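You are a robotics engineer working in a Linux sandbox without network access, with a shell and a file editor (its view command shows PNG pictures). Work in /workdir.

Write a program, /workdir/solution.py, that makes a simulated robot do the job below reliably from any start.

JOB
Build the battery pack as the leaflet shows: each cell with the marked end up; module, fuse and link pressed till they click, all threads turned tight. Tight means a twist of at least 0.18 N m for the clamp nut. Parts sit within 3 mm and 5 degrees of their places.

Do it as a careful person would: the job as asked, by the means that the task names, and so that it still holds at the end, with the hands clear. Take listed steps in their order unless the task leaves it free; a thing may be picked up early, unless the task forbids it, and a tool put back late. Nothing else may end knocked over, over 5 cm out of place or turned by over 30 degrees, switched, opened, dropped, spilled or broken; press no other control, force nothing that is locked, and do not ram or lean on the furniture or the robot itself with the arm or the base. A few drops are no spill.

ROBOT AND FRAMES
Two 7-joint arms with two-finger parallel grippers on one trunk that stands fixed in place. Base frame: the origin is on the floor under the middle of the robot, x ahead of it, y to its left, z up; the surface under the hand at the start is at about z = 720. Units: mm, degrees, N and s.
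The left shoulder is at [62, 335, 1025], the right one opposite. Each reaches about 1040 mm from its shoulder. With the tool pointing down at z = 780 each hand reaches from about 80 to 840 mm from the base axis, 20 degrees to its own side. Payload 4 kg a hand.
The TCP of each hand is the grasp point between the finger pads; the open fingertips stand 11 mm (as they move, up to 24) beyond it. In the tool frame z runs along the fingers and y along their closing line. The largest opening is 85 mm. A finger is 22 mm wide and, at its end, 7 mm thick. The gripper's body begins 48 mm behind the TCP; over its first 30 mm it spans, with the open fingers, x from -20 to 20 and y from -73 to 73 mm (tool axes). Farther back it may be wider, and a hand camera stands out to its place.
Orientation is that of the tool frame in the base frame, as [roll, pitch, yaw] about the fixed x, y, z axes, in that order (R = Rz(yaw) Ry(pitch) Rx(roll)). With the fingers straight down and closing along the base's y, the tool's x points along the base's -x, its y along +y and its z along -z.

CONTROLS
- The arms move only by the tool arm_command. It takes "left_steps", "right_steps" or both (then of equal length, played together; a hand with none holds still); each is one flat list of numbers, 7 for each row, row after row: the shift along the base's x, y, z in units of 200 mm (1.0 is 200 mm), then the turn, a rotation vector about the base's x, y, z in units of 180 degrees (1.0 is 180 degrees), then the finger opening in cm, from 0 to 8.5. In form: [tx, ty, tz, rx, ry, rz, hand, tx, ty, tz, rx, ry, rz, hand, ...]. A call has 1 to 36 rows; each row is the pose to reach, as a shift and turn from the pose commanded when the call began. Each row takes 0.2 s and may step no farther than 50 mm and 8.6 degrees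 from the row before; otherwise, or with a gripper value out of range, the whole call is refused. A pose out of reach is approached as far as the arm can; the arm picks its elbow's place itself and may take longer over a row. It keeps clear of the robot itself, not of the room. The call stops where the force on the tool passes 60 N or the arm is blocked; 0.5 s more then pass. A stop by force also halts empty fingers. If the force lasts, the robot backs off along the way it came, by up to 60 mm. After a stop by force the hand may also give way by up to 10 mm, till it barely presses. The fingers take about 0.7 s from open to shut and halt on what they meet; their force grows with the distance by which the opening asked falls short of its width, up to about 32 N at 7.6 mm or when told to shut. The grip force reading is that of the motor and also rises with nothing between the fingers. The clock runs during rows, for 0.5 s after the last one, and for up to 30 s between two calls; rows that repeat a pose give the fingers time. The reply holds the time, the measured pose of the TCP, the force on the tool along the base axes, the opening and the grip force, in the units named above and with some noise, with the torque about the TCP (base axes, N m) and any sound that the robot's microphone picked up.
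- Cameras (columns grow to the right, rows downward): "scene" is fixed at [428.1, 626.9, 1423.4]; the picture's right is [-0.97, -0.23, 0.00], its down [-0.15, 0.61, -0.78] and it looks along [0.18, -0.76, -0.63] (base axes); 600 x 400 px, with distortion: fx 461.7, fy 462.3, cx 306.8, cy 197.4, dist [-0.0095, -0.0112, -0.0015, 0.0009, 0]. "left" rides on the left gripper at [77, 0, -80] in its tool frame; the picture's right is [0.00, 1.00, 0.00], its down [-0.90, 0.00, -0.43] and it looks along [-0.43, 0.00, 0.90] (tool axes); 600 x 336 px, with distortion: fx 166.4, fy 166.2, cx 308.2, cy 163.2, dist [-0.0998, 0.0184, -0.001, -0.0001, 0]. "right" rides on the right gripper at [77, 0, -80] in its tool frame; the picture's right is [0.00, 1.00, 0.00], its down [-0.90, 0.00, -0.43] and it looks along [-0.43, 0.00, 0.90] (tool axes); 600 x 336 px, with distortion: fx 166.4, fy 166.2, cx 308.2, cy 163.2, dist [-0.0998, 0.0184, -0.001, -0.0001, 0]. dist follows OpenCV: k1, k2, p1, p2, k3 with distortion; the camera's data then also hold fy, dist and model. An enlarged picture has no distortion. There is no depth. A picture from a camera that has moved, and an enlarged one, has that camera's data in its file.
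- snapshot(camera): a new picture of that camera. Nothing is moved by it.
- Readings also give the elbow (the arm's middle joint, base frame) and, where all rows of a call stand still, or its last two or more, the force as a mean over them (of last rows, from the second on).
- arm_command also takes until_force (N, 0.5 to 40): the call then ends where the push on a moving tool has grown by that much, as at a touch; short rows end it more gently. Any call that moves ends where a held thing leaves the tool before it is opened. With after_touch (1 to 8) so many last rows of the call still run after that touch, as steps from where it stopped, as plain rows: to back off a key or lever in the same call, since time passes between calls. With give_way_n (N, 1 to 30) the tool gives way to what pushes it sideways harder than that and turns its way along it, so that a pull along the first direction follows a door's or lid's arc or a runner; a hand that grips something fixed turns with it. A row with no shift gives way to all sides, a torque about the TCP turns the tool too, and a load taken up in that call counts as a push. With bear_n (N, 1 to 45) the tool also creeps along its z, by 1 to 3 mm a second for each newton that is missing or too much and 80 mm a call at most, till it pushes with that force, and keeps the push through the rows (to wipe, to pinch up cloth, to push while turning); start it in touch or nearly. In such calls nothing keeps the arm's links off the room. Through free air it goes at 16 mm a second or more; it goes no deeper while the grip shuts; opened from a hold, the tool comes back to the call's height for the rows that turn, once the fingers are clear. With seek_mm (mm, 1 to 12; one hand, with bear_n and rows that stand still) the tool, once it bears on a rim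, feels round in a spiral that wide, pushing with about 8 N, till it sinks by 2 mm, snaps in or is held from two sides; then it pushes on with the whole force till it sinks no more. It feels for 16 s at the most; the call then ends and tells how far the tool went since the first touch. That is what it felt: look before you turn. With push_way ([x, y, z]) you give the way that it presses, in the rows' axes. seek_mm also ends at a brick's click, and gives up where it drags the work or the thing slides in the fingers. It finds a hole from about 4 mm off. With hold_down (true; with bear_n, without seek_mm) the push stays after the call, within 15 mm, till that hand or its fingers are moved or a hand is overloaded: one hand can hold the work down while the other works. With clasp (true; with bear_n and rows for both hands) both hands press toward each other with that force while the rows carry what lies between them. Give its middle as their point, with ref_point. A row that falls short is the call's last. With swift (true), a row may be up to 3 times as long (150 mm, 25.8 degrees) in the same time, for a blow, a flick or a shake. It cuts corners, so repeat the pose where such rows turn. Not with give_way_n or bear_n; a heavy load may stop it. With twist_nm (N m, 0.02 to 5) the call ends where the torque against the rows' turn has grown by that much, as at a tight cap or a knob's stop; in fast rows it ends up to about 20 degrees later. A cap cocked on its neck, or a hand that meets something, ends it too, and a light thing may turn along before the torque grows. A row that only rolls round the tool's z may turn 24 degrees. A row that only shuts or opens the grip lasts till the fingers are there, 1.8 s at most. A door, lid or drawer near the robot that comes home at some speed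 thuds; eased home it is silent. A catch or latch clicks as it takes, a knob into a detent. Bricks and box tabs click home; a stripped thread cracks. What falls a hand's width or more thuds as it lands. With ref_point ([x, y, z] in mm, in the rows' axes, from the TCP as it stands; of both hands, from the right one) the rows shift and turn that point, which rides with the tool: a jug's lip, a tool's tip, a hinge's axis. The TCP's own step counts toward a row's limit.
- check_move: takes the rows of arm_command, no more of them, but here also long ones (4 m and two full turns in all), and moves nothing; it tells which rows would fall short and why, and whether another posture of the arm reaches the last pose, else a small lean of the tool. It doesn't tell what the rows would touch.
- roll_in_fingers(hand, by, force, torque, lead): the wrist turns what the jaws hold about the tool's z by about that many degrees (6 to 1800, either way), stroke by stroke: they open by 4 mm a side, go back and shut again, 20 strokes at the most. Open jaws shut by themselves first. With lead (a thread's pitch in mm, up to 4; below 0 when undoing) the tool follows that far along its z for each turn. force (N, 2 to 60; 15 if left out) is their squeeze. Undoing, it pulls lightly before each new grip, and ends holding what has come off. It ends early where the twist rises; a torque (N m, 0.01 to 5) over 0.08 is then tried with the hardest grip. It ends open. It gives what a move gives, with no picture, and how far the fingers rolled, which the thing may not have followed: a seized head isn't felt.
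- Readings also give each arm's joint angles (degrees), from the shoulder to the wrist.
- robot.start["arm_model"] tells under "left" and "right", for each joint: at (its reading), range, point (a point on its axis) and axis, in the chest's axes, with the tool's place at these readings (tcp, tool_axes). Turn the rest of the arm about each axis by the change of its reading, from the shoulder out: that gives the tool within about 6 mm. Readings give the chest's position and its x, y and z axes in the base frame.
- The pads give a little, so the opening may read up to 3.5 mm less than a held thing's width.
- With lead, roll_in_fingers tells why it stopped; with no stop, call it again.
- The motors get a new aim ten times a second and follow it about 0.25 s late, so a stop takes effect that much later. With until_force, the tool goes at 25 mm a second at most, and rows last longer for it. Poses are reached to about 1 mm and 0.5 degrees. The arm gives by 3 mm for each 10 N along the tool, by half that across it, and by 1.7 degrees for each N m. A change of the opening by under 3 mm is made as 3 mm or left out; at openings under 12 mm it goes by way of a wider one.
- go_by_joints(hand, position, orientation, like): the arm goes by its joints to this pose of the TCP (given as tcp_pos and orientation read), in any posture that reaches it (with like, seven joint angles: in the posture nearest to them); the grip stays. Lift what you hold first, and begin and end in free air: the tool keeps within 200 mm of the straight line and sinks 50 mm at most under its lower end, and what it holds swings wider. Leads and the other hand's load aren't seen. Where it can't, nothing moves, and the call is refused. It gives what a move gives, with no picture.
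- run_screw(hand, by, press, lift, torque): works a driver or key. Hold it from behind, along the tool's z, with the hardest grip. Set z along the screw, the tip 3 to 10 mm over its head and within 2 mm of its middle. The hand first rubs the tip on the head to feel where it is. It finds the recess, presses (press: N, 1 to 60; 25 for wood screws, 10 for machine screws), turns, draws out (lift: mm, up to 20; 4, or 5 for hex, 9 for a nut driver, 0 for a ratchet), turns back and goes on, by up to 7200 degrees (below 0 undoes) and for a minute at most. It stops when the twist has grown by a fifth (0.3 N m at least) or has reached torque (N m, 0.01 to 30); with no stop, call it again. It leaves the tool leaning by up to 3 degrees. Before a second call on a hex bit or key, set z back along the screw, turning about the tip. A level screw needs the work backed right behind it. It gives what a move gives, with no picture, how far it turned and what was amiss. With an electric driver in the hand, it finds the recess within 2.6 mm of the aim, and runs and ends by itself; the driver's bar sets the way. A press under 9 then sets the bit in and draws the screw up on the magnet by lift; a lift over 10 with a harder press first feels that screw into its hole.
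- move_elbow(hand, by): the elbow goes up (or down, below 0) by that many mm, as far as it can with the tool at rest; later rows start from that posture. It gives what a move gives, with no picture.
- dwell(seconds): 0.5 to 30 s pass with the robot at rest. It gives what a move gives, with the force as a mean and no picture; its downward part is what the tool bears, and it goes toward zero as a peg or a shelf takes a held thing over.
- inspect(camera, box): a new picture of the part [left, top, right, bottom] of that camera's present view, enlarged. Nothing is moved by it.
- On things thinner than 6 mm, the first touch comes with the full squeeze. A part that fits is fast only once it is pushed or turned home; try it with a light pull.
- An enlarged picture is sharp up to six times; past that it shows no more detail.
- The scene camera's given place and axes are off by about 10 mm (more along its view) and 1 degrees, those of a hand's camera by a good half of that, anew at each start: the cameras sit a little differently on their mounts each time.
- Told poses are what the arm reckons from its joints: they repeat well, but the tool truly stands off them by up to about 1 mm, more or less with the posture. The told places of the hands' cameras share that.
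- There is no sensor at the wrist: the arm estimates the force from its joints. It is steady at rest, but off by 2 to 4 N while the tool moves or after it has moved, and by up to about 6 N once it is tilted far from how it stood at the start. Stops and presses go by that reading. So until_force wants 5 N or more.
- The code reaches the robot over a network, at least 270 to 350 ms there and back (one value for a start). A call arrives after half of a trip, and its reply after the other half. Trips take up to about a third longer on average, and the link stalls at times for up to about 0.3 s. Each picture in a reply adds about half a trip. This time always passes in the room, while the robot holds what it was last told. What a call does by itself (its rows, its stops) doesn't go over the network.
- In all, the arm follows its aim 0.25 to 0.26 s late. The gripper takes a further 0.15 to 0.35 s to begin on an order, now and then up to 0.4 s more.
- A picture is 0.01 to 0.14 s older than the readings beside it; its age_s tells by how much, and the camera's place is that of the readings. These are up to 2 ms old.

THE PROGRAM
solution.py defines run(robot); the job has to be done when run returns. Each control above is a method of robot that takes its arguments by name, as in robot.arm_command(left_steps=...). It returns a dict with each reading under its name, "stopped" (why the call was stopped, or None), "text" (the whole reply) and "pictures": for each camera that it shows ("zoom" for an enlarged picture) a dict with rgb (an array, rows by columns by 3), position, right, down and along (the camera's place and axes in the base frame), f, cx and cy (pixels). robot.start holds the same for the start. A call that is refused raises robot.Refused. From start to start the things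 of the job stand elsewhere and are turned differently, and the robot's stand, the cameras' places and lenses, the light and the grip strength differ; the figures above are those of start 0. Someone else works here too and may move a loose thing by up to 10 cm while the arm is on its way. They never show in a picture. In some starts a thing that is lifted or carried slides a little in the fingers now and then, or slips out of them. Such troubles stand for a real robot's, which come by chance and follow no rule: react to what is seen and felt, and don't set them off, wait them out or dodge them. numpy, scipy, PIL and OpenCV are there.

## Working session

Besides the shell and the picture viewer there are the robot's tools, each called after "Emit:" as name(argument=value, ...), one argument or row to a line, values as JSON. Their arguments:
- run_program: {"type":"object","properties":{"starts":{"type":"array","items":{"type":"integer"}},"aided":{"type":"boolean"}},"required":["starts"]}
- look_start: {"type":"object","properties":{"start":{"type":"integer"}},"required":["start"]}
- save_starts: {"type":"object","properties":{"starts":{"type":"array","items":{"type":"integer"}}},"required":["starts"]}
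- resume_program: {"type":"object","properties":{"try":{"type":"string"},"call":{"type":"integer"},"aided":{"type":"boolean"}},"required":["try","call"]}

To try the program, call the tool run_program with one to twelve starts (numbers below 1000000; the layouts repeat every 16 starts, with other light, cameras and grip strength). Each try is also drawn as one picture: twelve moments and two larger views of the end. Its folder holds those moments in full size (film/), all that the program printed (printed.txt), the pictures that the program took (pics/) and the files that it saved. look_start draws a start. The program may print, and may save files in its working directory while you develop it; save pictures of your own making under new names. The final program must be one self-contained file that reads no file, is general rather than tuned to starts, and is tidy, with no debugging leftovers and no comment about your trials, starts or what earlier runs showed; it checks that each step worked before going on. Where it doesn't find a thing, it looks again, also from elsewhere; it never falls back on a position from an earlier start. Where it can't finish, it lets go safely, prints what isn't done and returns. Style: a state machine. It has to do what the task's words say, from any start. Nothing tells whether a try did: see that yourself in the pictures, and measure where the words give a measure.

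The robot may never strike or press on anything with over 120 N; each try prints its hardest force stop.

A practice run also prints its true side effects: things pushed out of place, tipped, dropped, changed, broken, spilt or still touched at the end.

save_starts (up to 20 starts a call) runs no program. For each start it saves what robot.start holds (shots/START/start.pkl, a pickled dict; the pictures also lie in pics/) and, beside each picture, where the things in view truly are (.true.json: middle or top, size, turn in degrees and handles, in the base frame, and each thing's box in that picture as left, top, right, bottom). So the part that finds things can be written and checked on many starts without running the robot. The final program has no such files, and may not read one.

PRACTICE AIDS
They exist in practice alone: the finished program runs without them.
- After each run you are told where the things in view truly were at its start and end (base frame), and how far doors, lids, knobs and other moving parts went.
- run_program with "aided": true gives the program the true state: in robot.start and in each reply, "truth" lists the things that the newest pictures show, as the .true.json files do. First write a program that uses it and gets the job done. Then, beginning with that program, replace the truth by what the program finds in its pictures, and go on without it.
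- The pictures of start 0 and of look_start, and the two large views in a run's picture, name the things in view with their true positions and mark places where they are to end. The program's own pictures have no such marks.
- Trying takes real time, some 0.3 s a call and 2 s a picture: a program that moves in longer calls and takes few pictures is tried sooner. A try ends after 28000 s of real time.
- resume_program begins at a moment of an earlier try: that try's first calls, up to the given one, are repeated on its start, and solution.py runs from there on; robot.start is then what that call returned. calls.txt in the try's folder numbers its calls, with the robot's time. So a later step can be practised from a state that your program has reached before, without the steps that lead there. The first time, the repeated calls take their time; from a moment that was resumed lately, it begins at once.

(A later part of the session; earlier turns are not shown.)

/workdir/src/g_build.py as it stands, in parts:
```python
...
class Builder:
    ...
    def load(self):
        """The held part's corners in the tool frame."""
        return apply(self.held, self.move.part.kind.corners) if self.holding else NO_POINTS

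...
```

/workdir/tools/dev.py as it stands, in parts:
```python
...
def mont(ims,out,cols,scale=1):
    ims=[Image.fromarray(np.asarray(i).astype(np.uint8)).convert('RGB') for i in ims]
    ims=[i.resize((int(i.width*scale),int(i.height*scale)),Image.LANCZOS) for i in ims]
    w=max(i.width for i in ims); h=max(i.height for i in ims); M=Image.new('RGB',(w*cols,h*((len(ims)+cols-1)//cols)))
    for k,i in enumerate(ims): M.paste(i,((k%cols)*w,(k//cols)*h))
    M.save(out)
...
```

```bash
cd /workdir && cat src/g_build.py
```

```text
# ---------------------------------------------------------------- the state machine

CRUISE = TABLE + 118          # gripper and load cross the bench above this height
MOST_SETBACKS, MOST_CHOICES = 14, 60    # without a seat being done
MOST_PRIES = 6
PITCH, THREAD = 1.0, 5.5      # a nut sinks so far for each turn, and in all

# Yaw, lean, aim in front of the label, and height of the poses from which a camera is calibrated.
LABEL_STATIONS = [(0, 10, 0, 880), (45, 25, 0, 890), (70, -10, 30, 880), (110, -35, 30, 880), (165, -25, 50, 880)]
# Position, yaw and lean of the left hand's poses for looking over the bench; the right hand mirrors them.
FRONT_STATIONS = [((600, 400, 910), 0, 0), ((600, 130, 910), 0, 0), ((650, 40, 890), 0, 10)]
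BACK_STATIONS = [((620, 200, 910), 130, -15), ((640, 420, 910), 170, -15)]
OUTER_STATIONS = [((620, 570, 910), 120, -10), ((610, 560, 900), 20, 5)]


class Builder:
    """Each state is a method that returns the next state; a Setback leads to the state recover."""

    def __init__(self, robot):
        self.robot = robot
        self.hands = [Hand(robot, "left"), Hand(robot, "right")]
        self.world = World(self.hands)
        self.move = self.hand = self.held = None      # the move under way, its hand, and the part's pose in that
        self.seat = self.subject = None               # the seat being worked on, and the part to be examined next
        self.examined = set()
        self.suspect = None                           # a seat whose part has to be looked at unless it got fast
        self.slid = False                             # whether the held part has slid more than can be measured
        self.doubtful = False                         # whether it may have missed its socket
        self.setbacks = self.choices = self.done = self.surveys = self.retries = self.pries = 0

    def run(self):
        state = self.unfold
        while state:
            try:
                state = state()
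            except (Setback, self.robot.Refused, ValueError, IndexError) as trouble:
                print(f"Setback in {state.__name__}: {trouble}")
                self.setbacks += 1
                if state == self.finish:
                    break
                state = self.recover if self.setbacks <= MOST_SETBACKS else self.finish
        undone = [seat.name for seat in self.world.seats if not seat.done]
        print("Not done: " + ", ".join(undone) if undone else "The battery pack is built.")

    # -- looking

    def look_from(self, hand, stations):
        """Wide views from the stations, which lie a little elsewhere on each round."""
        views, wander = [], 25 * np.sin(self.surveys * np.array([2.0, 2.7, 0.0]))
        for (x, y, z), yaw, lean in stations:
            hand.travel(pointing(wander + (x, y * hand.side, z), yaw * hand.side, lean), CRUISE)
            views.append(hand.look())
        return views

    def spot_cradle(self, hand, views):
        """Searches the views for the cradle, and goes to the likeliest places till it can read the label."""
        area = grid(spaced(480, 820, 4), spaced(-340, 340, 4))
        turns = [frame(yaw=yaw) for yaw in spaced(-45, 45, 5)]
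        found = [entry for view in views for entry in search(CRADLE, [view], area, [(PLATE, turns)], 2)]
        found += [(0.6, self.world.cradle.pose)] if self.world.cradle else []
        for _, pose in sorted(found, key=lambda entry: -entry[0])[:4]:
            hand.travel(hand.viewpoint(pose[:3, 3], 0, 10, 880), CRUISE)
            view = hand.look(apply(pose, LABEL_CORNERS * [2, 1.55, 1]))
            for sighting in (sight_label(view, pose @ frame(y=aside)) for aside in (0, -48, 48)):
                if unmistakable(sighting):
                    return Part(CRADLE, sighting[0])
        raise Setback("the cradle was not seen")

    def calibrate(self, hand, label_views, tip_views):
        """Finds where the hand's camera truly sits, and how much higher the arm stands than it reckons."""
        camera, pose = hand.camera, self.world.cradle.pose
        for tips in [[]] + [tip_views] * 3:
            found = [(view, sight_label(view, pose)) for view in label_views]
            found = [(view, sighting[1]) for view, sighting in found if sighting]
            if len(found) < 3:
                raise Setback("the cradle's label could not be read")
            pose = fit_camera(camera, found, pose, tips)
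            for view in label_views:
                view.refresh()
        camera.rise = LABEL_HEIGHT - pose[2, 3]
        hand.aim, self.world.cradle.pose = hand.pose, shifted(pose, UP * camera.rise)
        hand.calibrated = True

    def sight_cradle(self, hand, tool):
        """Measures the cradle's pose anew, from near this tool pose where the fingers leave the label in view."""
        near = self.world.cradle.pose.copy()
        near[2, 3] = LABEL_HEIGHT
        screens = [(np.eye(4), gripper_boxes(max(hand.opening, hand.width))[:11])]
        screens += [(self.held, bounds(self.move.part.kind.corners))] if self.holding else []
        steps = grid(spaced(-160, 40, 40), spaced(-120, 120, 40), [0], [0], [0], spaced(-80, 80, 40))
        poses = np.array([hand.within_reach(stepped(tool, step)) for step in steps])
        marks = np.array([readable_marks(hand.camera, inv(near) @ pose, screens) for pose in poses])
        costs = excess(-marks, -7, 1.5) + hand.strain(poses) + norm(steps / ([120] * 5 + [25]), axis=1)
        for _ in range(2):
            vantage = poses[np.argmin(costs + hand.misgivings(poses))]
            hand.travel(vantage, CRUISE, self.load)
            view = hand.look(apply(near, LABEL_CORNERS))
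            sighting = sight_label(view, near)
            if unmistakable(sighting) or sighting and norm(step_between(near, sighting[0])[[0, 1, 5]]) < 8:
                self.world.cradle.pose = fit_label(view, sighting[1], near)
                return
            costs += 5 * (norm(poses[:, :3, 3] - vantage[:3, 3], axis=1) < 50)
        raise Setback("the cradle is not where it was")

    def close_views(self, part):
        """Looks closely at a part from two sides."""
        hand = self.hands[bool(part.pose[1, 3] < 0)]
        self.call_up(hand, 85)
        around = part.pose[:3, 3] + grid(*[[-1, 1]] * 3) * ((130, 130, 10) if part.kind.long else (42, 42, 10))
        height, views = max(CRUISE + 30, part.pose[2, 3] + 80), []
        for yaw, lean in ((0, 15), (150, -25)):
            hand.travel(hand.viewpoint(part.pose[:3, 3], yaw * hand.side, lean, height), CRUISE)
            views.append(hand.look(around))
        return views

    def confirm(self, part, views, guess, play, reach=2.0):
        """The pose of a loose part as these close views show it."""
        pose, score, share = fit_part(part.kind, views, guess, play, reach)
        if score + share < 0.55:
            self.world.ghosts.append(part)
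            raise Setback(f"the {part.kind.name} is not where it was")
        return pose

    def check_hold(self):
        """Sees where the part sits in the fingers; it can slide and turn in the plane of the pads, and a nut rolls."""
        hand, kind = self.hand, self.move.part.kind
        if not self.holding:
            raise Setback(f"the {kind.name} has slipped out of the fingers")
        view = hand.look(apply(hand.pose @ self.held, kind.corners * ([2, 1.1, 2] if kind.long else 1.5)))
        guess = view.tool @ self.held
        end_on = kind.pins and angle(view.pose[:3, 3] - guess[:3, 3], guess[:3, 2]) < 35
        pose, clear = (fit_end_on if end_on else fit_held)(kind, view, guess)
        self.held = inv(view.tool) @ pose
        self.slid |= not clear and self.setbacks < 5

    # -- handling

    def other(self, hand):
        return self.hands[hand is self.hands[0]]

    def park(self, hand):
        goal = pointing((400, 520 * hand.side, 1020), 30 * hand.side)
        if norm(hand.aim[:3, 3] - goal[:3, 3]) > 10:
            hand.travel(goal, CRUISE)

    def call_up(self, hand, opening):
        """Parks the other hand and sets this one's opening for its next move."""
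        self.park(self.other(hand))
        hand.opening = opening

    @property
    def holding(self):
        return self.held is not None and self.hand.width > 6

    @property
    def load(self):
        """The held part's corners in the tool frame."""
        return apply(self.held, self.move.part.kind.corners) if self.holding else NO_POINTS

    @property
    def goal(self):
        """The tool pose at which the held part is in its seat."""
        return self.world.cradle.pose @ self.move.within @ inv(self.held)

    @property
    def height(self):
        """How far the held part is above its seat."""
        return self.hand.pose[2, 3] - self.goal[2, 3]

    @property
    def foot(self):
        """The held part's frame, shifted down to the level of its lowest point."""
        pose = self.hand.pose @ self.held
        return shifted(pose, UP * (apply(self.hand.pose, self.load)[:, 2].min() - pose[2, 3]))

    def above(self, tool):
        """The pose over this one at which gripper and load clear all that is on the bench."""
        points = np.vstack([box_corners(gripper_boxes(self.hand.width)), self.load])
        return shifted(tool, UP * max(CRUISE - 6 - apply(tool, points)[:, 2].min(), 0))

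    def reach_for(self, hand, tool, what, slack=1.5):
        """Lowers the open fingers round something, ready to stop at a touch."""
        if hand.feel(tool) and hand.pose[2, 3] > tool[2, 3] + slack:
            hand.shunned.append(tool)
            raise Setback(f"the fingers met something beside the {what}")

    def grasp(self, hand, grip, pose):
        """Shuts the fingers on the part that stands at this pose; they open again if it is not there."""
        off = step_between(np.eye(4), inv(pose @ grip.tool) @ hand.pose) * [1, 0, 1, 0, 1, 0]
        opening = hand.opening
        hand.set_opening(0)
        width = hand.width
        if not -4.5 < width - grip.width < 3:
            hand.set_opening(opening)
            hand.shunned.append(hand.aim)
            raise Setback(f"the fingers shut to {width:.0f} mm, not to {grip.width:.0f} mm")
        self.hand, self.held, self.slid = hand, inv(grip.tool @ stepped(np.eye(4), off)), False

    def let_go(self, stroke):
        hand, self.held = self.hand, None
        hand.set_opening(self.move.place.grip.width + stroke)
        hand.lift(HOVER)

    def settle(self):
        """Pushes the held part down lightly, rocking it unless it is nearly at the bottom."""
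        if self.height > 2:
            self.hand.rock(self.foot, self.move.part.kind.size)
        else:
            self.hand.bear(9, [self.hand.aim] * 3, slant=0)

    def sticks(self):
        """Whether the held part is so firmly in its socket that a light pull begins to lift the pack."""
        hand, start = self.hand, self.hand.aim
        if self.height > self.move.seat.rim or norm((hand.pose - self.goal)[:2, 3]) > 10:
            return False
        hand.move(shifted(start, UP * 6), 3)
        if hand.reading("force")[2] > -3.5:
            return False
        hand.move(start, 3)
        self.settle()
        hand.ease()
        return True

    def set_fingertips(self, hold, margin=0.0):
        """Sets a hand's shut fingertips on a spot that may be higher by the margin. Tells whether they met it."""
        hand = hold.hand
        hand.opening = 0
        hand.travel(shifted(hold.tool, UP * HOVER), CRUISE)
        hand.move(shifted(hold.tool, UP * (margin + 15)), 15)
        touched = hand.feel(shifted(hold.tool, -UP * 8), shift=2.5)
        if hand.pose[2, 3] > hold.tool[2, 3] + margin + 4:
            hand.shunned.append(hold.tool)
            raise Setback("the fingertips came down on something")
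        return touched

    def roll(self, hand, seat, degrees, torque):
        """Turns a nut down till the torque is reached. Returns how far the fingers rolled, and whether it was."""
        rolled = 0.0
        while degrees - rolled > 90:
            hand.use("roll_in_fingers", by=degrees - rolled, force=20, torque=torque, lead=PITCH)
            stroke = abs(hand.reply["fingers rolled"])
            rolled += stroke
            seat.run_down = min(seat.run_down + PITCH * stroke / 360, THREAD)
            if hand.reply["stopped"] or stroke < 5:
                text = hand.reply["text"]
                slipped_at = re.search(r"slip, at about ([\d.]+) N m", text)
                return rolled, float(slipped_at[1]) > 0.8 * torque if slipped_at else "torque asked for" in text
        return rolled, False

    # -- states

    def unfold(self):
        for hand in sorted(self.hands, key=lambda hand: hand.side * hand.aim[1, 3]):
            hand.go_home()
        return self.survey

    def survey(self):
        """Looks over the bench with both hands, and calibrates their cameras on the first round."""
        world, views, thorough = self.world, [], self.surveys > 0
        for hand in self.hands:
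            self.call_up(hand, 85)
            views += self.look_from(hand, FRONT_STATIONS)
            if not hand.calibrated:
                balance_colours(hand.camera, views[-3:])
            if hand is self.hands[0]:
                world.cradle = self.spot_cradle(hand, views[-2:])
            labels, tips = [], []
            for yaw, lean, ahead, height in LABEL_STATIONS[::2 if hand.calibrated else 1]:
                target = apply(world.cradle.pose, (-ahead, 0, 0))
                hand.travel(hand.viewpoint(target, yaw * hand.side, lean, height), CRUISE)
                views.append(hand.look())
                if not hand.calibrated:
                    labels.append(hand.look(apply(world.cradle.pose, LABEL_CORNERS * [2, 1.1, 1])))
                    tips.append(hand.look(apply(hand.pose, ROUND_FINGERTIPS)))
            if labels:
                self.calibrate(hand, labels, tips)
            views += self.look_from(hand, BACK_STATIONS + OUTER_STATIONS * thorough)
        for view in views:
            view.refresh()
        world.take_stock(views, thorough)
        self.examined.clear()
        self.surveys += 1
        return self.choose

    def choose(self):
        world = self.world
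        done = sum(seat.filled + seat.done for seat in world.seats)
        if done > self.done:
            self.done, self.setbacks, self.choices = done, 0, 0
        self.choices += 1
        seat = next((seat for seat in world.seats if not seat.done), None)
        if not seat or self.choices > MOST_CHOICES:
            return self.finish
        if self.suspect and not self.suspect.done:
            self.seat = self.suspect
            return self.check_seat
        if seat.kind is NUT:
            seat = next((nut for nut in world.seats if nut.kind is NUT and not nut.filled), seat)
        self.seat = seat
        if seat.filled:
            return self.tighten if seat.kind is NUT else self.press_home
        if all(part.kind is not seat.kind for part in world.loose):
< truncated lines 305-330 >
...def fetch(self):
        """Hovers over the part, measures its place once more, and picks it up."""
        pick, part = self.move.pick, self.move.part
        hand = pick.hand
        self.call_up(hand, pick.grip.width + PICK_STROKE)
        hand.travel(shifted(pick.tool, UP * HOVER), CRUISE)
        view = hand.look(np.vstack([part.points + shift for shift in grid([-14, 14], [-14, 14], [0])]))
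        part.pose = self.confirm(part, [view], pick.pose, level_play(part.kind, pick.pose, 4, 6))
        step = step_between(pick.pose, part.pose)
        if norm(step[:3]) > 5 or norm(step[3:]) > 10:
            return self.choose
        tool = part.pose @ pick.grip.tool
        hand.move(shifted(tool, UP * 45))
        self.reach_for(hand, tool, part.kind.name)
        self.grasp(hand, pick.grip, part.pose)
        hand.move(shifted(hand.aim, UP * HOVER), 10)
        return self.hand_over if self.move.meeting else self.insert if self.move.seat else self.set_down

    def hand_over(self):
        giving, taking = self.move.meeting
        giver, taker = giving.hand, taking.hand
        giver.travel(giving.pose @ inv(self.held), CRUISE, self.load)
        self.check_hold()
        cell = giver.pose @ self.held @ inv(giving.pose) @ taking.pose
        away = cell[:3, 2] * np.sign(taking.grip.tool[2, 3])
        taker.opening = taking.grip.width + 20
        taker.travel(shifted(cell @ taking.grip.tool, away * 110), CRUISE)
        try:
            taker.move(shifted(cell @ taking.grip.tool, away * 45))
            view = taker.look(apply(cell, CELL.corners * [3, 3, 1.3]))
            cell, share = fit_outline(CELL, [view], cell, [1, 1, 1, 0.3, 0.3, 0.05], cell[:3, :3])
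            if share < 0.15:
                raise Setback("the cell is not in the giving hand")
            taker.move(shifted(cell @ taking.grip.tool, away * 35))
            if taker.feel(cell @ taking.grip.tool):
                raise Setback("the taking hand met something")
            self.grasp(taker, taking.grip, cell)
            giver.set_opening(giving.grip.width + 20)
        finally:
            idle = self.other(self.hand)
            idle.move(shifted(idle.aim, away * (110 if idle is taker else -110)), 20)
            self.park(idle)
        return self.insert

    def set_down(self):
        hand, move = self.hand, self.move
        hand.travel(self.above(move.place.tool), CRUISE, self.load)
        self.check_hold()
        tool, doubt = move.place.pose @ inv(self.held), 7 * self.slid
        hand.move(shifted(tool, UP * 40), 20)
        hand.feel(shifted(tool, -UP * (1.5 + doubt)), force=6)
        if hand.pose[2, 3] > tool[2, 3] + 2.5 + doubt + 0.5 * self.retries and self.retries < 5:
            hand.shunned.append(move.place.tool)
            raise Setback(f"the {move.part.kind.name} came down on something")
        move.part.pose = move.place.pose
        self.let_go(PICK_STROKE)
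        return self.recover if move.retreat else self.choose

    def drag(self):
        """Draws a part that cannot be gripped where it lies to where it can."""
        move, hand = self.move, self.move.pick.hand
        shift = (move.place.pose - move.pick.pose)[:3, 3]
        self.call_up(hand, 0)
        if self.set_fingertips(move.pick, 10):
            hand.bear(7, [hand.aim] * 4 + hand.line(hand.aim, shifted(hand.aim, shift), 3))
            hand.ease()
        hand.lift(HOVER)
        self.setbacks += 1
        return self.unfold

    def pry(self):
        """Squeezes the strip off the clamp if it may be caught there; such a joint gives way only slowly."""
        strip, clamps = self.move.part, [part for part in self.world.loose if part.kind is CLAMP]
        plan = clamps and self.world.prying(strip, clamps[0])
        if not plan:
            return self.drag if self.move.dragged else self.fetch
        if clamps[0] not in self.examined:
            self.subject = clamps[0]
            return self.examine
        squeeze, hold, give = plan
        squeezer, holder = squeeze.hand, hold.hand
        self.move, self.pries = Move(strip, hold, hold, 0), self.pries + 1
        self.examined -= {strip, clamps[0]}
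        self.call_up(squeezer, squeeze.grip.width + 2 * PICK_STROKE)
        holder.opening = hold.grip.width + PICK_STROKE
        for each in (squeeze, hold):
            each.hand.travel(shifted(each.tool, UP * HOVER), CRUISE)
            self.reach_for(each.hand, each.tool, "strip")
        self.grasp(holder, hold.grip, hold.pose)
        squeezer.set_opening(squeeze.grip.width - 13)
        widths = [squeeze.grip.width - 2, squeezer.width]
        while widths[-1] > max(widths) - give and len(widths) < 45:
            squeezer.wait(4)
            widths.append(squeezer.width)
        squeezer.set_opening(squeeze.grip.width + 2 * PICK_STROKE)
        squeezer.lift(HOVER)
        self.park(squeezer)
        if widths[-1] < max(widths) - 4.5:
            return self.recover
        self.let_go(PICK_STROKE)
        return self.choose

    def draw_cradle(self):
        """Takes the cradle by its fuse socket and draws it over the mat."""
        move, cradle = self.move, self.world.cradle
        hand, grip = move.pick.hand, move.pick.grip
        self.call_up(hand, grip.width + PICK_STROKE)
        self.sight_cradle(hand, shifted(move.pick.tool, UP * 130))
        tool = cradle.pose @ grip.tool
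        hand.travel(shifted(tool, UP * 90), CRUISE)
        hand.move(shifted(tool, UP * 45), 20)
        self.reach_for(hand, tool, "socket", 2)
        self.grasp(hand, grip, cradle.pose)
        stuck = hand.feel(shifted(hand.aim, (move.place.pose - cradle.pose)[:3, 3] * [1, 1, 0]), force=20)
        cradle.pose = hand.pose @ self.held
        self.let_go(PICK_STROKE)
        self.sight_cradle(hand, shifted(hand.aim, UP * 70))
        if stuck:
            raise Setback("the cradle ran into something")
        return self.choose

    def insert(self):
        """Measures cradle and held part from just beside the seat, and lowers the part till it touches."""
        hand, seat = self.hand, self.move.seat
        self.sight_cradle(hand, self.above(self.goal))
        self.check_hold()
        within = self.world.spin_for(self.move, self.held)
        if self.slid or within is None and norm(step_between(self.held, inv(self.move.place.grip.tool))) > 4:
            self.retries += 2
            raise Setback(f"the {seat.name} has slid too far in the fingers")
        if within is not None:
            self.move.within = within
        tool = self.goal
        hand.travel(hand.within_reach(self.above(tool), LONGEST_REACH), CRUISE - 8, self.load)
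        hand.move(shifted(tool, UP * max(seat.rim + 12, min(self.height, 55))), 20)
        hand.clicked = False
        if not hand.feel(shifted(tool, UP * (seat.rim + 2.5))):
            hand.feel(shifted(tool, -UP * 2), force=8, shift=1.5)
        if not self.holding or self.height > seat.rim + 4:
            hand.shunned.append(tool)
            raise Setback(f"the {seat.name} met something over its seat")
        return self.work_in

    def work_in(self):
        """Rocks the part under a light push, and feels round for the way in if that is not enough."""
        hand, cradle, seat = self.hand, self.world.cradle, self.move.seat
        touched = self.height
        mouth = max(seat.mouth, touched - (seat.rim - seat.mouth) - 0.7)
        self.settle()
        margin = 2.5 if seat.kind.pins and self.height > touched - 2 else 0
        if self.height > mouth - margin and not hand.clicked:
            hand.bear(9, [hand.aim] * 2, slant=0, seek_mm=4 if seat.kind is CELL or seat.kind.long else 2.5)
            cradle.pose = shifted(cradle.pose, 0.8 * (hand.pose - self.goal)[:3, 3] * [1, 1, 0])
            self.settle()
        hand.ease()
        entered = (-3.8 if seat.kind is NUT else -6) < self.height < mouth
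        if seat.kind in PUSH_FITS:
            self.doubtful = not entered or touched - self.height > seat.rim - 1.2
            return self.press
        if not entered:
            hand.shunned.append(self.goal)
            raise Setback(f"the {seat.name} stopped {self.height:.1f} mm over its seat")
        return self.screw_on if seat.kind is NUT else self.release

    def screw_on(self):
        """Runs a nut down to just above the strip; run further, it would lever up the other end."""
        self.held = None
        self.roll(self.hand, self.move.seat, 4.3 * 360, torque=0.06)
        return self.release

    def tighten(self):
        """One hand holds the cradle down while the other turns its nut tight."""
        world = self.world
        hand = next(hand for hand in self.hands if not world.nut_of(hand).fast)
        holder, seat = self.other(hand), world.nut_of(hand)
        self.suspect = seat
        self.call_up(hand, GRIPS[NUT][0].width + PICK_STROKE)
        turning = Planner(self.hands, NUT, world.bench.wood).places(world.pose_of(seat), hand.side)
        if not turning:
            raise Setback(f"the {seat.name} is out of reach")
        within = inv(world.cradle.pose) @ turning[0].tool
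        self.sight_cradle(hand, hand.within_reach(shifted(turning[0].tool, UP * 50)))
        tool = world.cradle.pose @ within
        hand.travel(hand.within_reach(shifted(tool, UP * 30), LONGEST_REACH), CRUISE - 8)
        plate = world.fingertip_hold([holder], apply(world.cradle.pose, (-22, 106 * holder.side, 0)))
        if not self.set_fingertips(plate):
            raise Setback("the cradle's plate was not felt")
        holder.bear(20, [holder.aim] * 8, hold_down=True)
        self.reach_for(hand, tool, seat.name, 2)
        rolled, seat.fast = self.roll(hand, seat, 5 * 360, torque=0.3)
        hand.lift(30)
        holder.ease()
        holder.lift(HOVER)
        if not seat.fast:
            raise Setback(f"the {seat.name} does not get tight")
        self.suspect = None
        if rolled > 150:
            world.nut_of(holder).fast = False
        return self.choose

    def press(self):
        """Presses the held part into its socket; a leaning hand, which turns under load, only sets it firmly."""
        hand, seat = self.hand, self.move.seat
        hand.press((12, 18) if abs(self.move.place.grip.lean) > 30 else (12, 17, 22, 27, 32), self.goal, self.foot)
        if not hand.clicked:
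            self.check_hold()
            if self.doubtful or self.slid or angle((hand.pose @ self.held)[:3, 2], UP) > 7:
                hand.shunned.append(self.goal)
                self.retries += 1
                raise Setback(f"the {seat.name} has not clearly gone into its socket")
        return self.release

    def release(self):
        hand, seat, part = self.hand, self.move.seat, self.move.part
        part.pose = hand.pose @ (inv(self.move.place.grip.tool) if self.held is None else self.held)
        self.let_go(RELEASE_STROKE if seat.kind is not NUT else PICK_STROKE)
        view = hand.look(apply(part.pose, part.kind.corners * ([2, 1.3, 2] if part.kind.long else [2, 2, 1.2])))
        if part.kind is CLAMP and norm(overhang(view, part.pose)) > 18:
            part.pose = shifted(part.pose, overhang(view, part.pose))
            self.examined.discard(part)
            return self.choose
        self.world.loose.remove(part)
        seat.fast = seat.kind in PUSH_FITS and hand.clicked
        seat.filled |= stands_at(part.kind, view, part.pose) or seat.fast or seat.kind is CELL
        return self.choose if seat.filled else self.check_seat

    def check_seat(self):
        """Looks closely at the seat: its part is in it, lies askew on it and counts as loose, or is gone."""
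        seat, self.suspect = self.seat, None
        home, lean = self.world.pose_of(seat), 2 if seat.kind.long else 8
        part = Part(seat.kind, shifted(home, UP * min(seat.mouth / 2, 2)))
        views = self.close_views(part)
        part.pose, share = fit_outline(part.kind, views, part.pose, [3, 3, 5, lean, 8, lean / 2], reach=4)
        height = (part.pose - home)[2, 3]
        there = share > 0.45 and height > -6
        seat.filled = there and in_line(part.kind, home, part.pose) and height < max(seat.mouth, 4) + seat.run_down
        if not seat.filled:
            seat.run_down = 0.0
            if not there:
                raise Setback(f"the {seat.name} is not in its seat")
            self.world.loose.append(part)
            self.examined.add(part)
        return self.choose

    def press_home(self):
        """Presses on the top of a part with shut fingers till it clicks, or has twice been felt to be home."""
        world, seat = self.world, self.seat
        hold = world.fingertip_hold(self.hands, Part(seat.kind, world.pose_of(seat)).top)
        hand, self.suspect = hold.hand, seat
        self.call_up(hand, 0)
        self.sight_cradle(hand, shifted(hold.tool, UP * 110))
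        hold = world.fingertip_hold([hand], Part(seat.kind, world.pose_of(seat)).top)
        hand.clicked = False
        if not self.set_fingertips(hold, seat.rim):
            seat.filled, self.suspect = False, None
            raise Setback(f"the {seat.name} was not felt in its seat")
        hand.press((20, 32, 45), hand.pose, hand.pose @ frame(z=tip_length(0)))
        seat.felt_home += -5 < (hand.pose - hold.tool)[2, 3] < 1.5
        hand.lift(HOVER)
        seat.fast = hand.clicked or seat.felt_home > 1
        if not seat.fast:
            hand.shunned.append(hold.tool)
        return self.choose

    def recover(self):
        """Lifts the hands clear. A part still held is tried once more or put down; then the robot looks round."""
        if not self.holding:
            self.held = None
        for hand in self.hands:
            hand.ease()
        if self.holding and self.move.seat and self.move.seat.kind in PUSH_FITS and self.sticks():
            self.move.seat.filled = True
            return self.release
        for hand in self.hands:
            if hand.aim[2, 3] < CRUISE + 30:
                hand.lift(CRUISE + 40 - hand.aim[2, 3])
        if self.holding:
            self.retries += 1
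            receiver = self.hand is self.move.place.hand
            if self.retries < 3 and self.move.seat:
                return self.insert if receiver else self.hand_over
            move = self.world.move_aside(self.move.part, picks=[self.move.place if receiver else self.move.pick])
            self.move = move or Move(self.move.part, self.move.pick, self.move.pick, 0)
            self.move.retreat = True
            return self.set_down
        for hand in self.hands:
            hand.back_off()
        return self.unfold

    def finish(self):
        """Clears the hands; a part still held is first lowered till it stands on something."""
        if self.holding:
            self.hand.feel(shifted(self.hand.aim, UP * (TABLE - self.hand.aim[2, 3])), force=6)
            self.let_go(PICK_STROKE)
        for hand in self.hands:
            self.park(hand)
        return None


def run(robot):
    Builder(robot).run()
```

```bash
cd /workdir && sed -n 303,332p src/g_build.py; ls runs/056_start802/film; ls runs/056_start802/pics | sed -n '1,3p;395,400p'; awk 'NR>520 && NR<680' runs/056_start802/calls.txt | grep -v check_move | tr '\n' ';'
```

```text
            return self.tighten if seat.kind is NUT else self.press_home
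        if all(part.kind is not seat.kind for part in world.loose):
            return self.check_seat
        unseen = [part for part in world.loose if part not in self.examined and not part.plain_to_see]
        self.subject = next((part for part in unseen if part.kind is seat.kind), None)
        if not self.subject and seat.kind is NUT and world.posts_too_far():
            self.subject = next(iter(unseen), None)
        if not self.subject:
            self.move, self.retries = seat.kind is NUT and world.cradle_move() or world.next_move(seat), 0
            if not self.move:
                raise Setback(f"no way was found to bring the {seat.name} to its seat")
            self.subject = next((part for part in unseen if part is self.move.part), None)
        if self.subject:
            return self.examine
        if self.move.part.kind is STRIP and self.pries < MOST_PRIES:
            return self.pry
        return self.draw_cradle if self.move.part is world.cradle else self.drag if self.move.dragged else self.fetch

    def examine(self):
        part = self.subject
        views = self.close_views(part)
        for view in views:
            self.world.bench.carve(view)
        part.pose = settled(part.kind, self.confirm(part, views, part.pose, resting_play(part.kind, part.pose), 4))
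        self.examined.add(part)
        return self.choose

    def fetch(self):
        """Hovers over the part, measures its place once more, and picks it up."""
        pick, part = self.move.pick, self.move.part
00_0s.png
01_49s.png
02_85s.png
03_177s.png
04_283s.png
05_403s.png
06_631s.png
07_863s.png
08_1139s.png
09_1495s.png
10_1751s.png
11_2083s.png
000_left.json
000_left.png
000_right.json
987_zoom.json
987_zoom.png
990_zoom.json
990_zoom.png
993_zoom.json
993_zoom.png
521 1437.2 s arm_command;522 1438.8 s arm_command;523 1440.8 s arm_command;525 1445.1 s arm_command;526 1445.4 s inspect;527 1446.0 s inspect;529 1448.4 s arm_command;530 1449.8 s arm_command;531 1452.8 s arm_command;532 1455.0 s arm_command;533 1459.6 s arm_command;534 1476.6 s arm_command;535 1481.2 s arm_command;536 1482.4 s arm_command;537 1485.7 s arm_command;538 1488.9 s arm_command;539 1492.1 s arm_command;540 1495.3 s arm_command;541 1498.5 s arm_command;542 1500.5 s arm_command;543 1500.8 s inspect;544 1502.1 s arm_command;545 1503.1 s arm_command;546 1504.3 s arm_command;547 1507.9 s arm_command;549 1510.1 s arm_command;550 1510.5 s inspect;551 1511.2 s inspect;553 1513.5 s arm_command;554 1514.9 s arm_command;555 1517.9 s arm_command;556 1520.3 s arm_command;557 1525.0 s arm_command;558 1526.2 s arm_command;559 1529.4 s arm_command;560 1532.6 s arm_command;561 1535.8 s arm_command;562 1539.1 s arm_command;563 1542.3 s arm_command;564 1544.4 s arm_command;565 1544.7 s inspect;566 1546.7 s arm_command;567 1549.2 s arm_command;568 1549.5 s inspect;570 1556.0 s arm_command;572 1561.3 s arm_command;573 1561.6 s inspect;575 1569.0 s arm_command;576 1570.5 s arm_command;577 1573.4 s arm_command;578 1576.6 s arm_command;579 1579.8 s arm_command;580 1583.6 s arm_command;581 1584.5 s arm_command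;582 1587.0 s arm_command;584 1594.3 s arm_command;585 1594.6 s inspect;587 1601.0 s arm_command;588 1601.3 s inspect;590 1610.5 s arm_command;592 1616.9 s arm_command;593 1617.2 s inspect;594 1618.4 s arm_command;595 1621.4 s arm_command;596 1623.0 s arm_command;597 1625.2 s arm_command;599 1627.8 s arm_command;600 1628.1 s inspect;602 1630.8 s arm_command;603 1631.1 s inspect;604 1632.3 s arm_command;605 1633.3 s arm_command;607 1635.7 s arm_command;608 1636.1 s inspect;610 1638.6 s arm_command;611 1638.9 s inspect;612 1640.1 s arm_command;613 1641.1 s arm_command;615 1643.6 s arm_command;616 1644.0 s inspect;618 1646.5 s arm_command;619 1646.8 s inspect;620 1648.0 s arm_command;621 1649.0 s arm_command;623 1653.8 s arm_command;624 1654.2 s inspect;625 1656.1 s arm_command;626 1657.3 s arm_command;627 1658.3 s arm_command;628 1659.3 s arm_command;629 1661.7 s arm_command;631 1669.9 s arm_command;632 1670.3 s inspect;633 1672.2 s arm_command;634 1673.4 s arm_command;635 1674.4 s arm_command;636 1675.4 s arm_command;637 1677.8 s arm_command;639 1685.9 s arm_command;640 1686.2 s inspect;641 1688.0 s arm_command;642 1689.4 s arm_command;643 1691.6 s arm_command;644 1694.0 s arm_command;645 1695.0 s arm_command;646 1696.0 s arm_command;647 1697.1 s arm_command;648 1698.1 s arm_command;649 1699.3 s arm_command;650 1700.9 s arm_command;651 1713.9 s go_by_joints;652 1717.3 s go_by_joints;654 1720.5 s arm_command;656 1723.7 s arm_command;657 1724.2 s inspect;659 1727.6 s arm_command;660 1727.9 s inspect;662 1730.6 s arm_command;663 1730.9 s inspect;665 1733.5 s arm_command;666 1733.8 s inspect;668 1737.0 s arm_command;669 1737.3 s inspect;671 1739.7 s arm_command;672 1740.0 s inspect;673 1741.2 s arm_command;674 1742.2 s arm_command;675 1743.7 s arm_command;676 1745.3 s arm_command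;677 1746.3 s arm_command;678 1747.3 s arm_command;679 1751.3 s go_by_joints;
```

View /workdir/runs/056_start802/film.png

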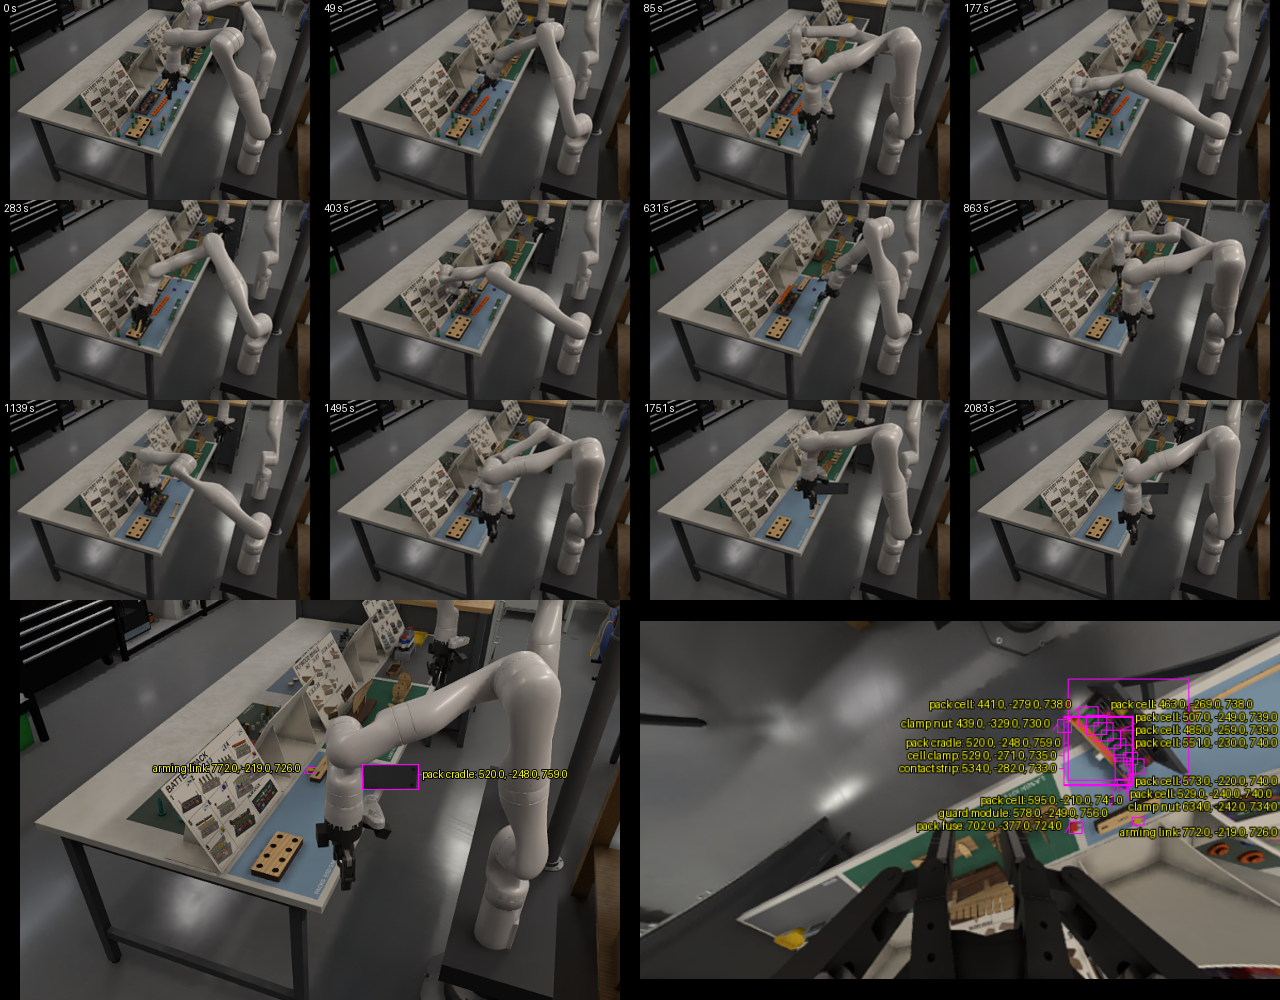

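```bash
cd /workdir && ls runs/056_start802/pics | grep png | sort -n | tr '\n' ' ' | cut -c1-3500; cat runs/056_start802/pics/987_zoom.json; cat src/d_hand.py
```

```text
000_left.png 000_right.png 000_scene.png 008_zoom.png 012_zoom.png 015_zoom.png 019_zoom.png 022_zoom.png 023_zoom.png 024_zoom.png 028_zoom.png 029_zoom.png 030_zoom.png 033_zoom.png 034_zoom.png 036_zoom.png 039_zoom.png 040_zoom.png 041_zoom.png 045_zoom.png 046_zoom.png 047_zoom.png 052_zoom.png 056_zoom.png 062_zoom.png 066_zoom.png 069_zoom.png 073_zoom.png 074_zoom.png 075_zoom.png 078_zoom.png 080_zoom.png 081_zoom.png 084_zoom.png 085_zoom.png 086_zoom.png 090_zoom.png 091_zoom.png 092_zoom.png 096_zoom.png 097_zoom.png 098_zoom.png 102_zoom.png 106_zoom.png 113_zoom.png 123_zoom.png 124_zoom.png 138_zoom.png 142_zoom.png 150_zoom.png 151_zoom.png 163_zoom.png 166_zoom.png 174_zoom.png 175_zoom.png 186_zoom.png 190_zoom.png 197_zoom.png 198_zoom.png 209_zoom.png 213_zoom.png 222_zoom.png 223_zoom.png 236_zoom.png 239_zoom.png 247_zoom.png 248_zoom.png 259_zoom.png 262_zoom.png 271_zoom.png 275_zoom.png 286_zoom.png 287_zoom.png 298_zoom.png 304_zoom.png 312_zoom.png 316_zoom.png 328_zoom.png 329_zoom.png 339_zoom.png 344_zoom.png 347_zoom.png 352_zoom.png 360_zoom.png 361_zoom.png 371_zoom.png 374_zoom.png 378_zoom.png 381_zoom.png 388_zoom.png 389_zoom.png 400_zoom.png 405_zoom.png 408_zoom.png 411_zoom.png 414_zoom.png 418_zoom.png 421_zoom.png 424_zoom.png 427_zoom.png 430_zoom.png 433_zoom.png 437_zoom.png 448_zoom.png 451_zoom.png 458_zoom.png 459_zoom.png 474_zoom.png 477_zoom.png 484_zoom.png 493_zoom.png 501_zoom.png 502_zoom.png 517_zoom.png 520_zoom.png 538_zoom.png 557_zoom.png 575_zoom.png 582_zoom.png 583_zoom.png 600_zoom.png 607_zoom.png 608_zoom.png 622_zoom.png 625_zoom.png 630_zoom.png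 643_zoom.png 646_zoom.png 651_zoom.png 658_zoom.png 661_zoom.png 666_zoom.png 669_zoom.png 674_zoom.png 677_zoom.png 682_zoom.png 691_zoom.png 699_zoom.png 716_zoom.png 719_zoom.png 722_zoom.png 725_zoom.png 728_zoom.png 731_zoom.png 745_zoom.png 748_zoom.png 751_zoom.png 754_zoom.png 757_zoom.png 770_zoom.png 773_zoom.png 776_zoom.png 779_zoom.png 782_zoom.png 785_zoom.png 798_zoom.png 801_zoom.png 804_zoom.png 807_zoom.png 811_zoom.png 814_zoom.png 827_zoom.png 830_zoom.png 833_zoom.png 836_zoom.png 839_zoom.png 842_zoom.png 855_zoom.png 858_zoom.png 861_zoom.png 864_zoom.png 867_zoom.png 870_zoom.png 873_zoom.png 887_zoom.png 890_zoom.png 893_zoom.png 896_zoom.png 899_zoom.png 902_zoom.png 915_zoom.png 918_zoom.png 921_zoom.png 924_zoom.png 927_zoom.png 930_zoom.png 933_zoom.png 946_zoom.png 949_zoom.png 952_zoom.png 955_zoom.png 958_zoom.png 961_zoom.png 964_zoom.png 978_zoom.png 981_zoom.png 984_zoom.png 987_zoom.png 990_zoom.png 993_zoom.png 
{"position": [562.9, -0.9, 946.3], "right": [-0.0011, 1.0, -0.0001], "down": [0.813, 0.0011, 0.5821], "along": [0.5821, 0.0006, -0.813], "f": 354.9, "cx": 298.9, "cy": 223.5, "age_s": 0.089}

# ---------------------------------------------------------------- one arm with its gripper and camera

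UPPER_ARM, FOREARM, WRIST_TO_TCP = 420.8, 314.4, 309.5
LONGEST_REACH = 727.0
ELBOW_SWINGS = np.arange(0.0, 61.0, 10.0)
ROW_SHIFT, ROW_TURN, MOST_ROWS = 45.0, 8.0, 36
# A hand that pushes down gives like a spring, upward and away from its shoulder.
STIFFNESS, SLANT = 1.6, 0.45


def swing_and_twist(pose):
    """The tool's tilt from straight down as a rotation vector, and its turn about its own axis."""
    tilt = unit(np.cross(-UP, pose[:3, 2])) * angle(-UP, pose[:3, 2])
    upright = stepped(pose, np.r_[0, 0, 0, -tilt])
    return tilt, heading(upright) + 180


class Hand:
    def __init__(self, robot, name):
        self.robot, self.name = robot, name
        self.side = 1 if name == "left" else -1
        self.shoulder = np.array([62.0, 335.0 * self.side, 1025.0])
        self.reply = robot.start
        self.aim = self.told_pose       # the pose last commanded
        self.opening = min(self.width, 85.0)
        self.camera = Camera(robot.start["pictures"][name], self.aim)
        self.calibrated = False
        self.clicked = False
        self.shunned = []               # tool poses at which something went wrong

    def call(self, control, **arguments):
        reply = getattr(self.robot, control)(**arguments)
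        self.clicked |= bool(re.search("heard:.*(click|snap)", reply["text"]))
        return reply

    def reading(self, key):
        return self.reply[f"{self.name}_{key}"]

    @property
    def told_pose(self):
        return frame(*self.reading("tcp_pos"), *self.reading("orientation"))

    @property
    def pose(self):
        return self.camera.true_tool(self.told_pose)

    @property
    def width(self):
        return self.reading("width")

    @property
    def outward(self):
        """The level direction from the shoulder to the tool."""
        return unit((self.aim[:3, 3] - self.shoulder) * [1, 1, 0])

    # -- what the arm can reach

    def wrist_joints(self, poses):
        """Reach, and joints 5 to 7 for each swing of the elbow, at each of these tool poses."""
        along, closing = poses[:, None, :3, 2], poses[:, None, :3, 1]
        arm = poses[:, None, :3, 3] - WRIST_TO_TCP * along - self.shoulder
        reach = norm(arm, axis=-1, keepdims=True)
        way, length = arm / reach, np.clip(reach, 150, UPPER_ARM + FOREARM - 1)
        outward = self.side * unit(np.cross(UP, way))
        swings = np.radians(ELBOW_SWINGS)[:, None]
        aside = np.cos(swings) * self.side * np.cross(way, outward) + np.sin(swings) * outward
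        ahead = (length ** 2 + UPPER_ARM ** 2 - FOREARM ** 2) / (2 * length)
        elbow = ahead * way + np.sqrt(UPPER_ARM ** 2 - ahead ** 2) * aside
        forearm = unit(length * way - elbow)
        hinge = unit(np.cross(forearm, along))
        return (reach[:, 0, 0], angle_about(forearm, unit(np.cross(elbow, forearm)), hinge),
                angle(forearm, along), self.side * angle_about(along, hinge, -closing))

    def strain(self, poses, unwound=False):
        """How awkward each pose is for the arm: 0 is easy, 1 is near a limit, over 4 out of reach."""
        reach, fifth, sixth, seventh = self.wrist_joints(np.asarray(poses))
        if unwound:
            seventh = np.unwrap(seventh, period=360, axis=0)
            seventh += 360 * np.round((self.reading("joint angles")[6] - seventh[0]) / 360)
        wrist = (excess(np.abs(fifth), 80, 40) + excess(-sixth, -40, 12) + excess(sixth, 100, 7)
                 + excess(np.abs(seventh), 140, 15) + (ELBOW_SWINGS / 80) ** 2)
        stretch = excess(reach, 560, 250) + excess(reach, 690, 30) + excess(reach, 722, 3) + excess(-reach, -330, 35)
        return wrist.min(axis=1) + stretch + excess(-self.side * np.asarray(poses)[:, 1, 3], 90, 130)

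    def misgivings(self, poses):
        """A penalty for each pose that is like one at which something went wrong."""
        return sum(0.8 * ((norm(poses[:, :3, 3] - bad[:3, 3], axis=1) < 10) & (dot(poses[:, :3, 0], bad[:3, 0]) > 0.94))
                   for bad in self.shunned)

    def within_reach(self, pose, most=LONGEST_REACH - 10):
        """The pose, drawn toward the shoulder at its height as far as the reach demands."""
        arm = pose[:3, 3] - WRIST_TO_TCP * pose[:3, 2] - self.shoulder
        over = norm(arm[:2]) - np.sqrt(max(most ** 2 - arm[2] ** 2, 1))
        return shifted(pose, -max(over, 0) * unit(arm * [1, 1, 0]))

    def can_follow(self, poses):
        every = int(np.ceil(len(poses) / MOST_ROWS))
        return "fall short" not in self.call("check_move", **self.rows(poses[::-every][::-1]))["text"]

    # -- moving

    def rows(self, poses):
        rows, last, told = [], np.zeros(3), inv(self.camera.offset)
        for pose in poses:
            shift, turn = np.split(step_between(self.aim @ told, pose @ told), 2)
            last = min(turn, turn - 360 * unit(turn), key=lambda turn: norm(turn - last))
            rows += [*shift / 200, *last / 180, self.opening / 10]
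        return {f"{self.name}_steps": [float(value) for value in rows]}

    def follow(self, poses, **options):
        """Plays the poses as rows. Returns why the arm stopped, or None."""
        for first in range(0, len(poses), MOST_ROWS):
            part = poses[first:first + MOST_ROWS]
            self.reply = self.call("arm_command", **self.rows(part), **options)
            stopped = self.reply["stopped"]
            if stopped:
                way = unit((part[-1] - self.aim)[:3, 3])
                reached = shifted(self.aim, way * dot(way, (self.pose - self.aim)[:3, 3]))
                self.aim = reached if "row's line" in stopped else self.pose
                return stopped
            self.aim = part[-1]
        return None

    def use(self, control, **arguments):
        self.reply = self.call(control, hand=self.name, **arguments)
        self.aim = self.pose

    @staticmethod
    def line(start, goal, shift=ROW_SHIFT):
        step = step_between(start, goal)
        count = max(1, int(np.ceil(max(norm(step[:3]) / shift, norm(step[3:]) / ROW_TURN))))
        return [stepped(start, step * (row + 1) / count) for row in range(count)]

    def play(self, poses):
        """Follows poses through free air, where the readings also tell what has truly been commanded."""
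        stopped = self.follow(poses)
        if stopped:
            raise Setback(f"the {self.name} arm was held up: {stopped}")
        error = step_between(self.aim, self.pose)
        self.aim = stepped(self.aim, error * (1 if norm(error) > 2.5 else 0.35))

    def move(self, goal, shift=ROW_SHIFT):
        """A straight move through free air."""
        self.play(self.line(self.aim, goal, shift))

    def lift(self, height):
        self.move(self.within_reach(shifted(self.aim, UP * height), LONGEST_REACH), 8)

    def feel(self, goal, force=8, shift=4.5):
        """A slow straight move that ends at a touch. Tells whether there was one."""
        return bool(self.follow(self.line(self.aim, goal, shift), until_force=force))

    def bear(self, force, poses, slant=SLANT, **options):
        """Pushes down with this force while following the poses. The slant keeps the push upright."""
        way = -UP - slant * self.outward
        if not self.follow(poses, bear_n=force, push_way=unit(way).tolist(), **options):
            sprung = self.reading("force")[2] / (STIFFNESS * (1 - SLANT * slant))
            self.aim = shifted(self.aim, way * (self.aim[2, 3] - self.pose[2, 3] + sprung))
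            if "seek_mm" in options:
                self.aim[:2, 3] = self.pose[:2, 3]

    def rock(self, foot, size):
        """Tilts a held part to and fro about its foot under a light push, which walks it in where it jams."""
        tilts = [np.r_[0, 0, 0, way * min(1.5, 60 / span) * axis]
                 for axis, span in zip(foot[:3, :2].T, size[1::-1]) for way in (1, 1, -1, -1) * 2]
        poses = [stepped(foot, tilt) @ inv(foot) @ self.aim for tilt in tilts] + [self.aim] * 3
        self.bear(8, [shifted(pose, -1.2 * self.outward) for pose in poses], slant=0)

    def ease(self):
        """Takes the push off and leaves the tool where it stands."""
        self.follow(self.line(self.aim, self.pose, 5))

    def press(self, forces, goal, foot):
        """Pushes with one force after the other till there is a click.

        The wrist gives under the load; it is turned back about the foot to the orientation of the goal.
        """
        for force in forces:
            if not self.clicked:
                turn = np.clip(step_between(self.pose, goal) * [0, 0, 0, 1, 1, 0], -2, 2)
                self.bear(force, [stepped(foot, turn) @ inv(foot) @ self.aim] * 12)
        self.ease()

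    def wait(self, seconds):
        self.reply = self.call("dwell", seconds=seconds)

    def set_opening(self, opening):
        self.opening = float(np.clip(opening, 0, 85))
        self.follow([self.aim])

    def routes(self, goal, floor, load):
        """Paths to the goal on which gripper and load cross above the floor, the easiest first."""
        points = np.vstack([box_corners(gripper_boxes(max(self.opening, self.width))), load])
        tilt, twist = swing_and_twist(self.aim)
        last_tilt, last_twist = swing_and_twist(goal)
        turn = (last_twist - twist + 180) % 360 - 180
        step, found = goal[:3, 3] - self.aim[:3, 3], []
        for turn in (turn, turn - np.copysign(360, turn)):
            count = int(np.ceil(max(norm(step) / 40, np.hypot(turn, norm(last_tilt - tilt)) / 7.5, 1)))
            path = [self.aim]
            for share in np.linspace(0, 1, count + 1):
                pose = pointing(self.aim[:3, 3] + share * step, twist + share * turn)
                pose = stepped(pose, np.r_[0, 0, 0, tilt + share * (last_tilt - tilt)])
                pose = shifted(pose, UP * max(floor - apply(pose, points)[:, 2].min(), 0))
                path += self.line(path[-1], self.within_reach(pose, LONGEST_REACH), 30 if share == 0 else ROW_SHIFT)
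            path += self.line(path[-1], goal, 20)
            found.append((self.strain(path, unwound=True).max() + count / 30, path[1:]))
        return [path for _, path in sorted(found, key=lambda route: route[0])]

    def travel(self, goal, floor, load=NO_POINTS):
        """Goes up, across and down to the goal; by way of home if the arm's posture allows no other route."""
        path = next(filter(self.can_follow, self.routes(goal, floor, load)), None)
        if not path:
            self.back_off()
            self.go_home()
            path = next(filter(self.can_follow, self.routes(goal, floor, load)), None)
        if not path:
            self.shunned.append(goal)
            raise Setback(f"the {self.name} arm has no way to {goal[:3, 3].round()}")
        self.play(path + [goal] * 2)

    def back_off(self):
        """Goes up and toward the robot, well clear of the bench."""
        x, _, z = self.aim[:3, 3]
        self.move(self.within_reach(shifted(self.aim, UP * max(900 - z, 0))), 20)
        self.move(self.within_reach(shifted(self.aim, (min(520 - x, 0), 0, max(1000 - self.aim[2, 3], 0)))))

    def go_home(self):
        self.use("go_by_joints", position=[480, 330 * self.side, 1040], orientation=[180, 0, 180 + 40 * self.side],
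                 like=[-15, 30, -20, 80, 10, 75, 120])

    # -- looking

    def viewpoint(self, target, yaw, lean, height, aside=10.0):
        """Tool pose at this height from which the target lies that many degrees off the camera's axis."""
        pose = pointing((0, 0, height), yaw, lean)
        eye = pose @ self.camera.on_tool
        sight = (eye @ frame(roll=aside))[:3, 2]
        spot = eye[:3, 3] + sight * (target[2] - eye[2, 3]) / sight[2]
        return self.within_reach(shifted(pose, target - spot))

    def look(self, points=None):
        """An enlarged picture that takes in these points, or all that the fingers leave free."""
        box = [100, 0, 500, 225] if points is None else self.camera.box_round(self.pose, points)
        picture = self.call("inspect", camera=self.name, box=[float(edge) for edge in box])["pictures"]["zoom"]
        return View(picture, self.camera, self.width)
```

```bash
cd /workdir && cat > tools/mont.py <<'P'
#!/usr/bin/env python3
# mont.py RUN FIRSTCALL LASTCALL [cols] [w] -> /tmp/m.png
import sys,glob,json,os,cv2,numpy as np
run=glob.glob('/workdir/runs/'+sys.argv[1])[0]; a,b=int(sys.argv[2]),int(sys.argv[3]); cols=int(sys.argv[4]) if len(sys.argv)>4 else 4; w=int(sys.argv[5]) if len(sys.argv)>5 else 400
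calls=[l.split() for l in open(run+'/calls.txt')]
ins=[(int(c[0]),c[1]) for c in calls if c[3]=='inspect']
pics=sorted(glob.glob(run+'/pics/*_zoom.png'),key=lambda p:int(os.path.basename(p).split('_')[0]))
print(len(ins),len(pics))
T=[]
for (n,t),p in zip(ins,pics):
    if a<=n<=b:
        im=cv2.imread(p); j=json.load(open(p[:-3]+'json')); h=int(w*0.75); s=min(w/im.shape[1],h/im.shape[0]); im=cv2.resize(im,None,fx=s,fy=s,interpolation=cv2.INTER_AREA)
        c=np.zeros((h,w,3),np.uint8); c[:im.shape[0],:im.shape[1]]=im
        cv2.putText(c,f"{n} {t}s {[round(v) for v in j['position']]}",(3,14),0,0.45,(0,255,255),1); T.append(c); print(n,os.path.basename(p),end='; ')
while len(T)%cols: T.append(np.zeros_like(T[0]))
cv2.imwrite('/tmp/m.png',np.vstack([np.hstack(T[i:i+cols]) for i in range(0,len(T),cols)]))
P
chmod +x tools/mont.py; tools/mont.py 056_start802 500 645
```

```text
197 197
502 557_zoom.png; 519 575_zoom.png; 526 582_zoom.png; 527 583_zoom.png; 543 600_zoom.png; 550 607_zoom.png; 551 608_zoom.png; 565 622_zoom.png; 568 625_zoom.png; 573 630_zoom.png; 585 643_zoom.png; 588 646_zoom.png; 593 651_zoom.png; 600 658_zoom.png; 603 661_zoom.png; 608 666_zoom.png; 611 669_zoom.png; 616 674_zoom.png; 619 677_zoom.png; 624 682_zoom.png; 632 691_zoom.png; 640 699_zoom.png; 
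```

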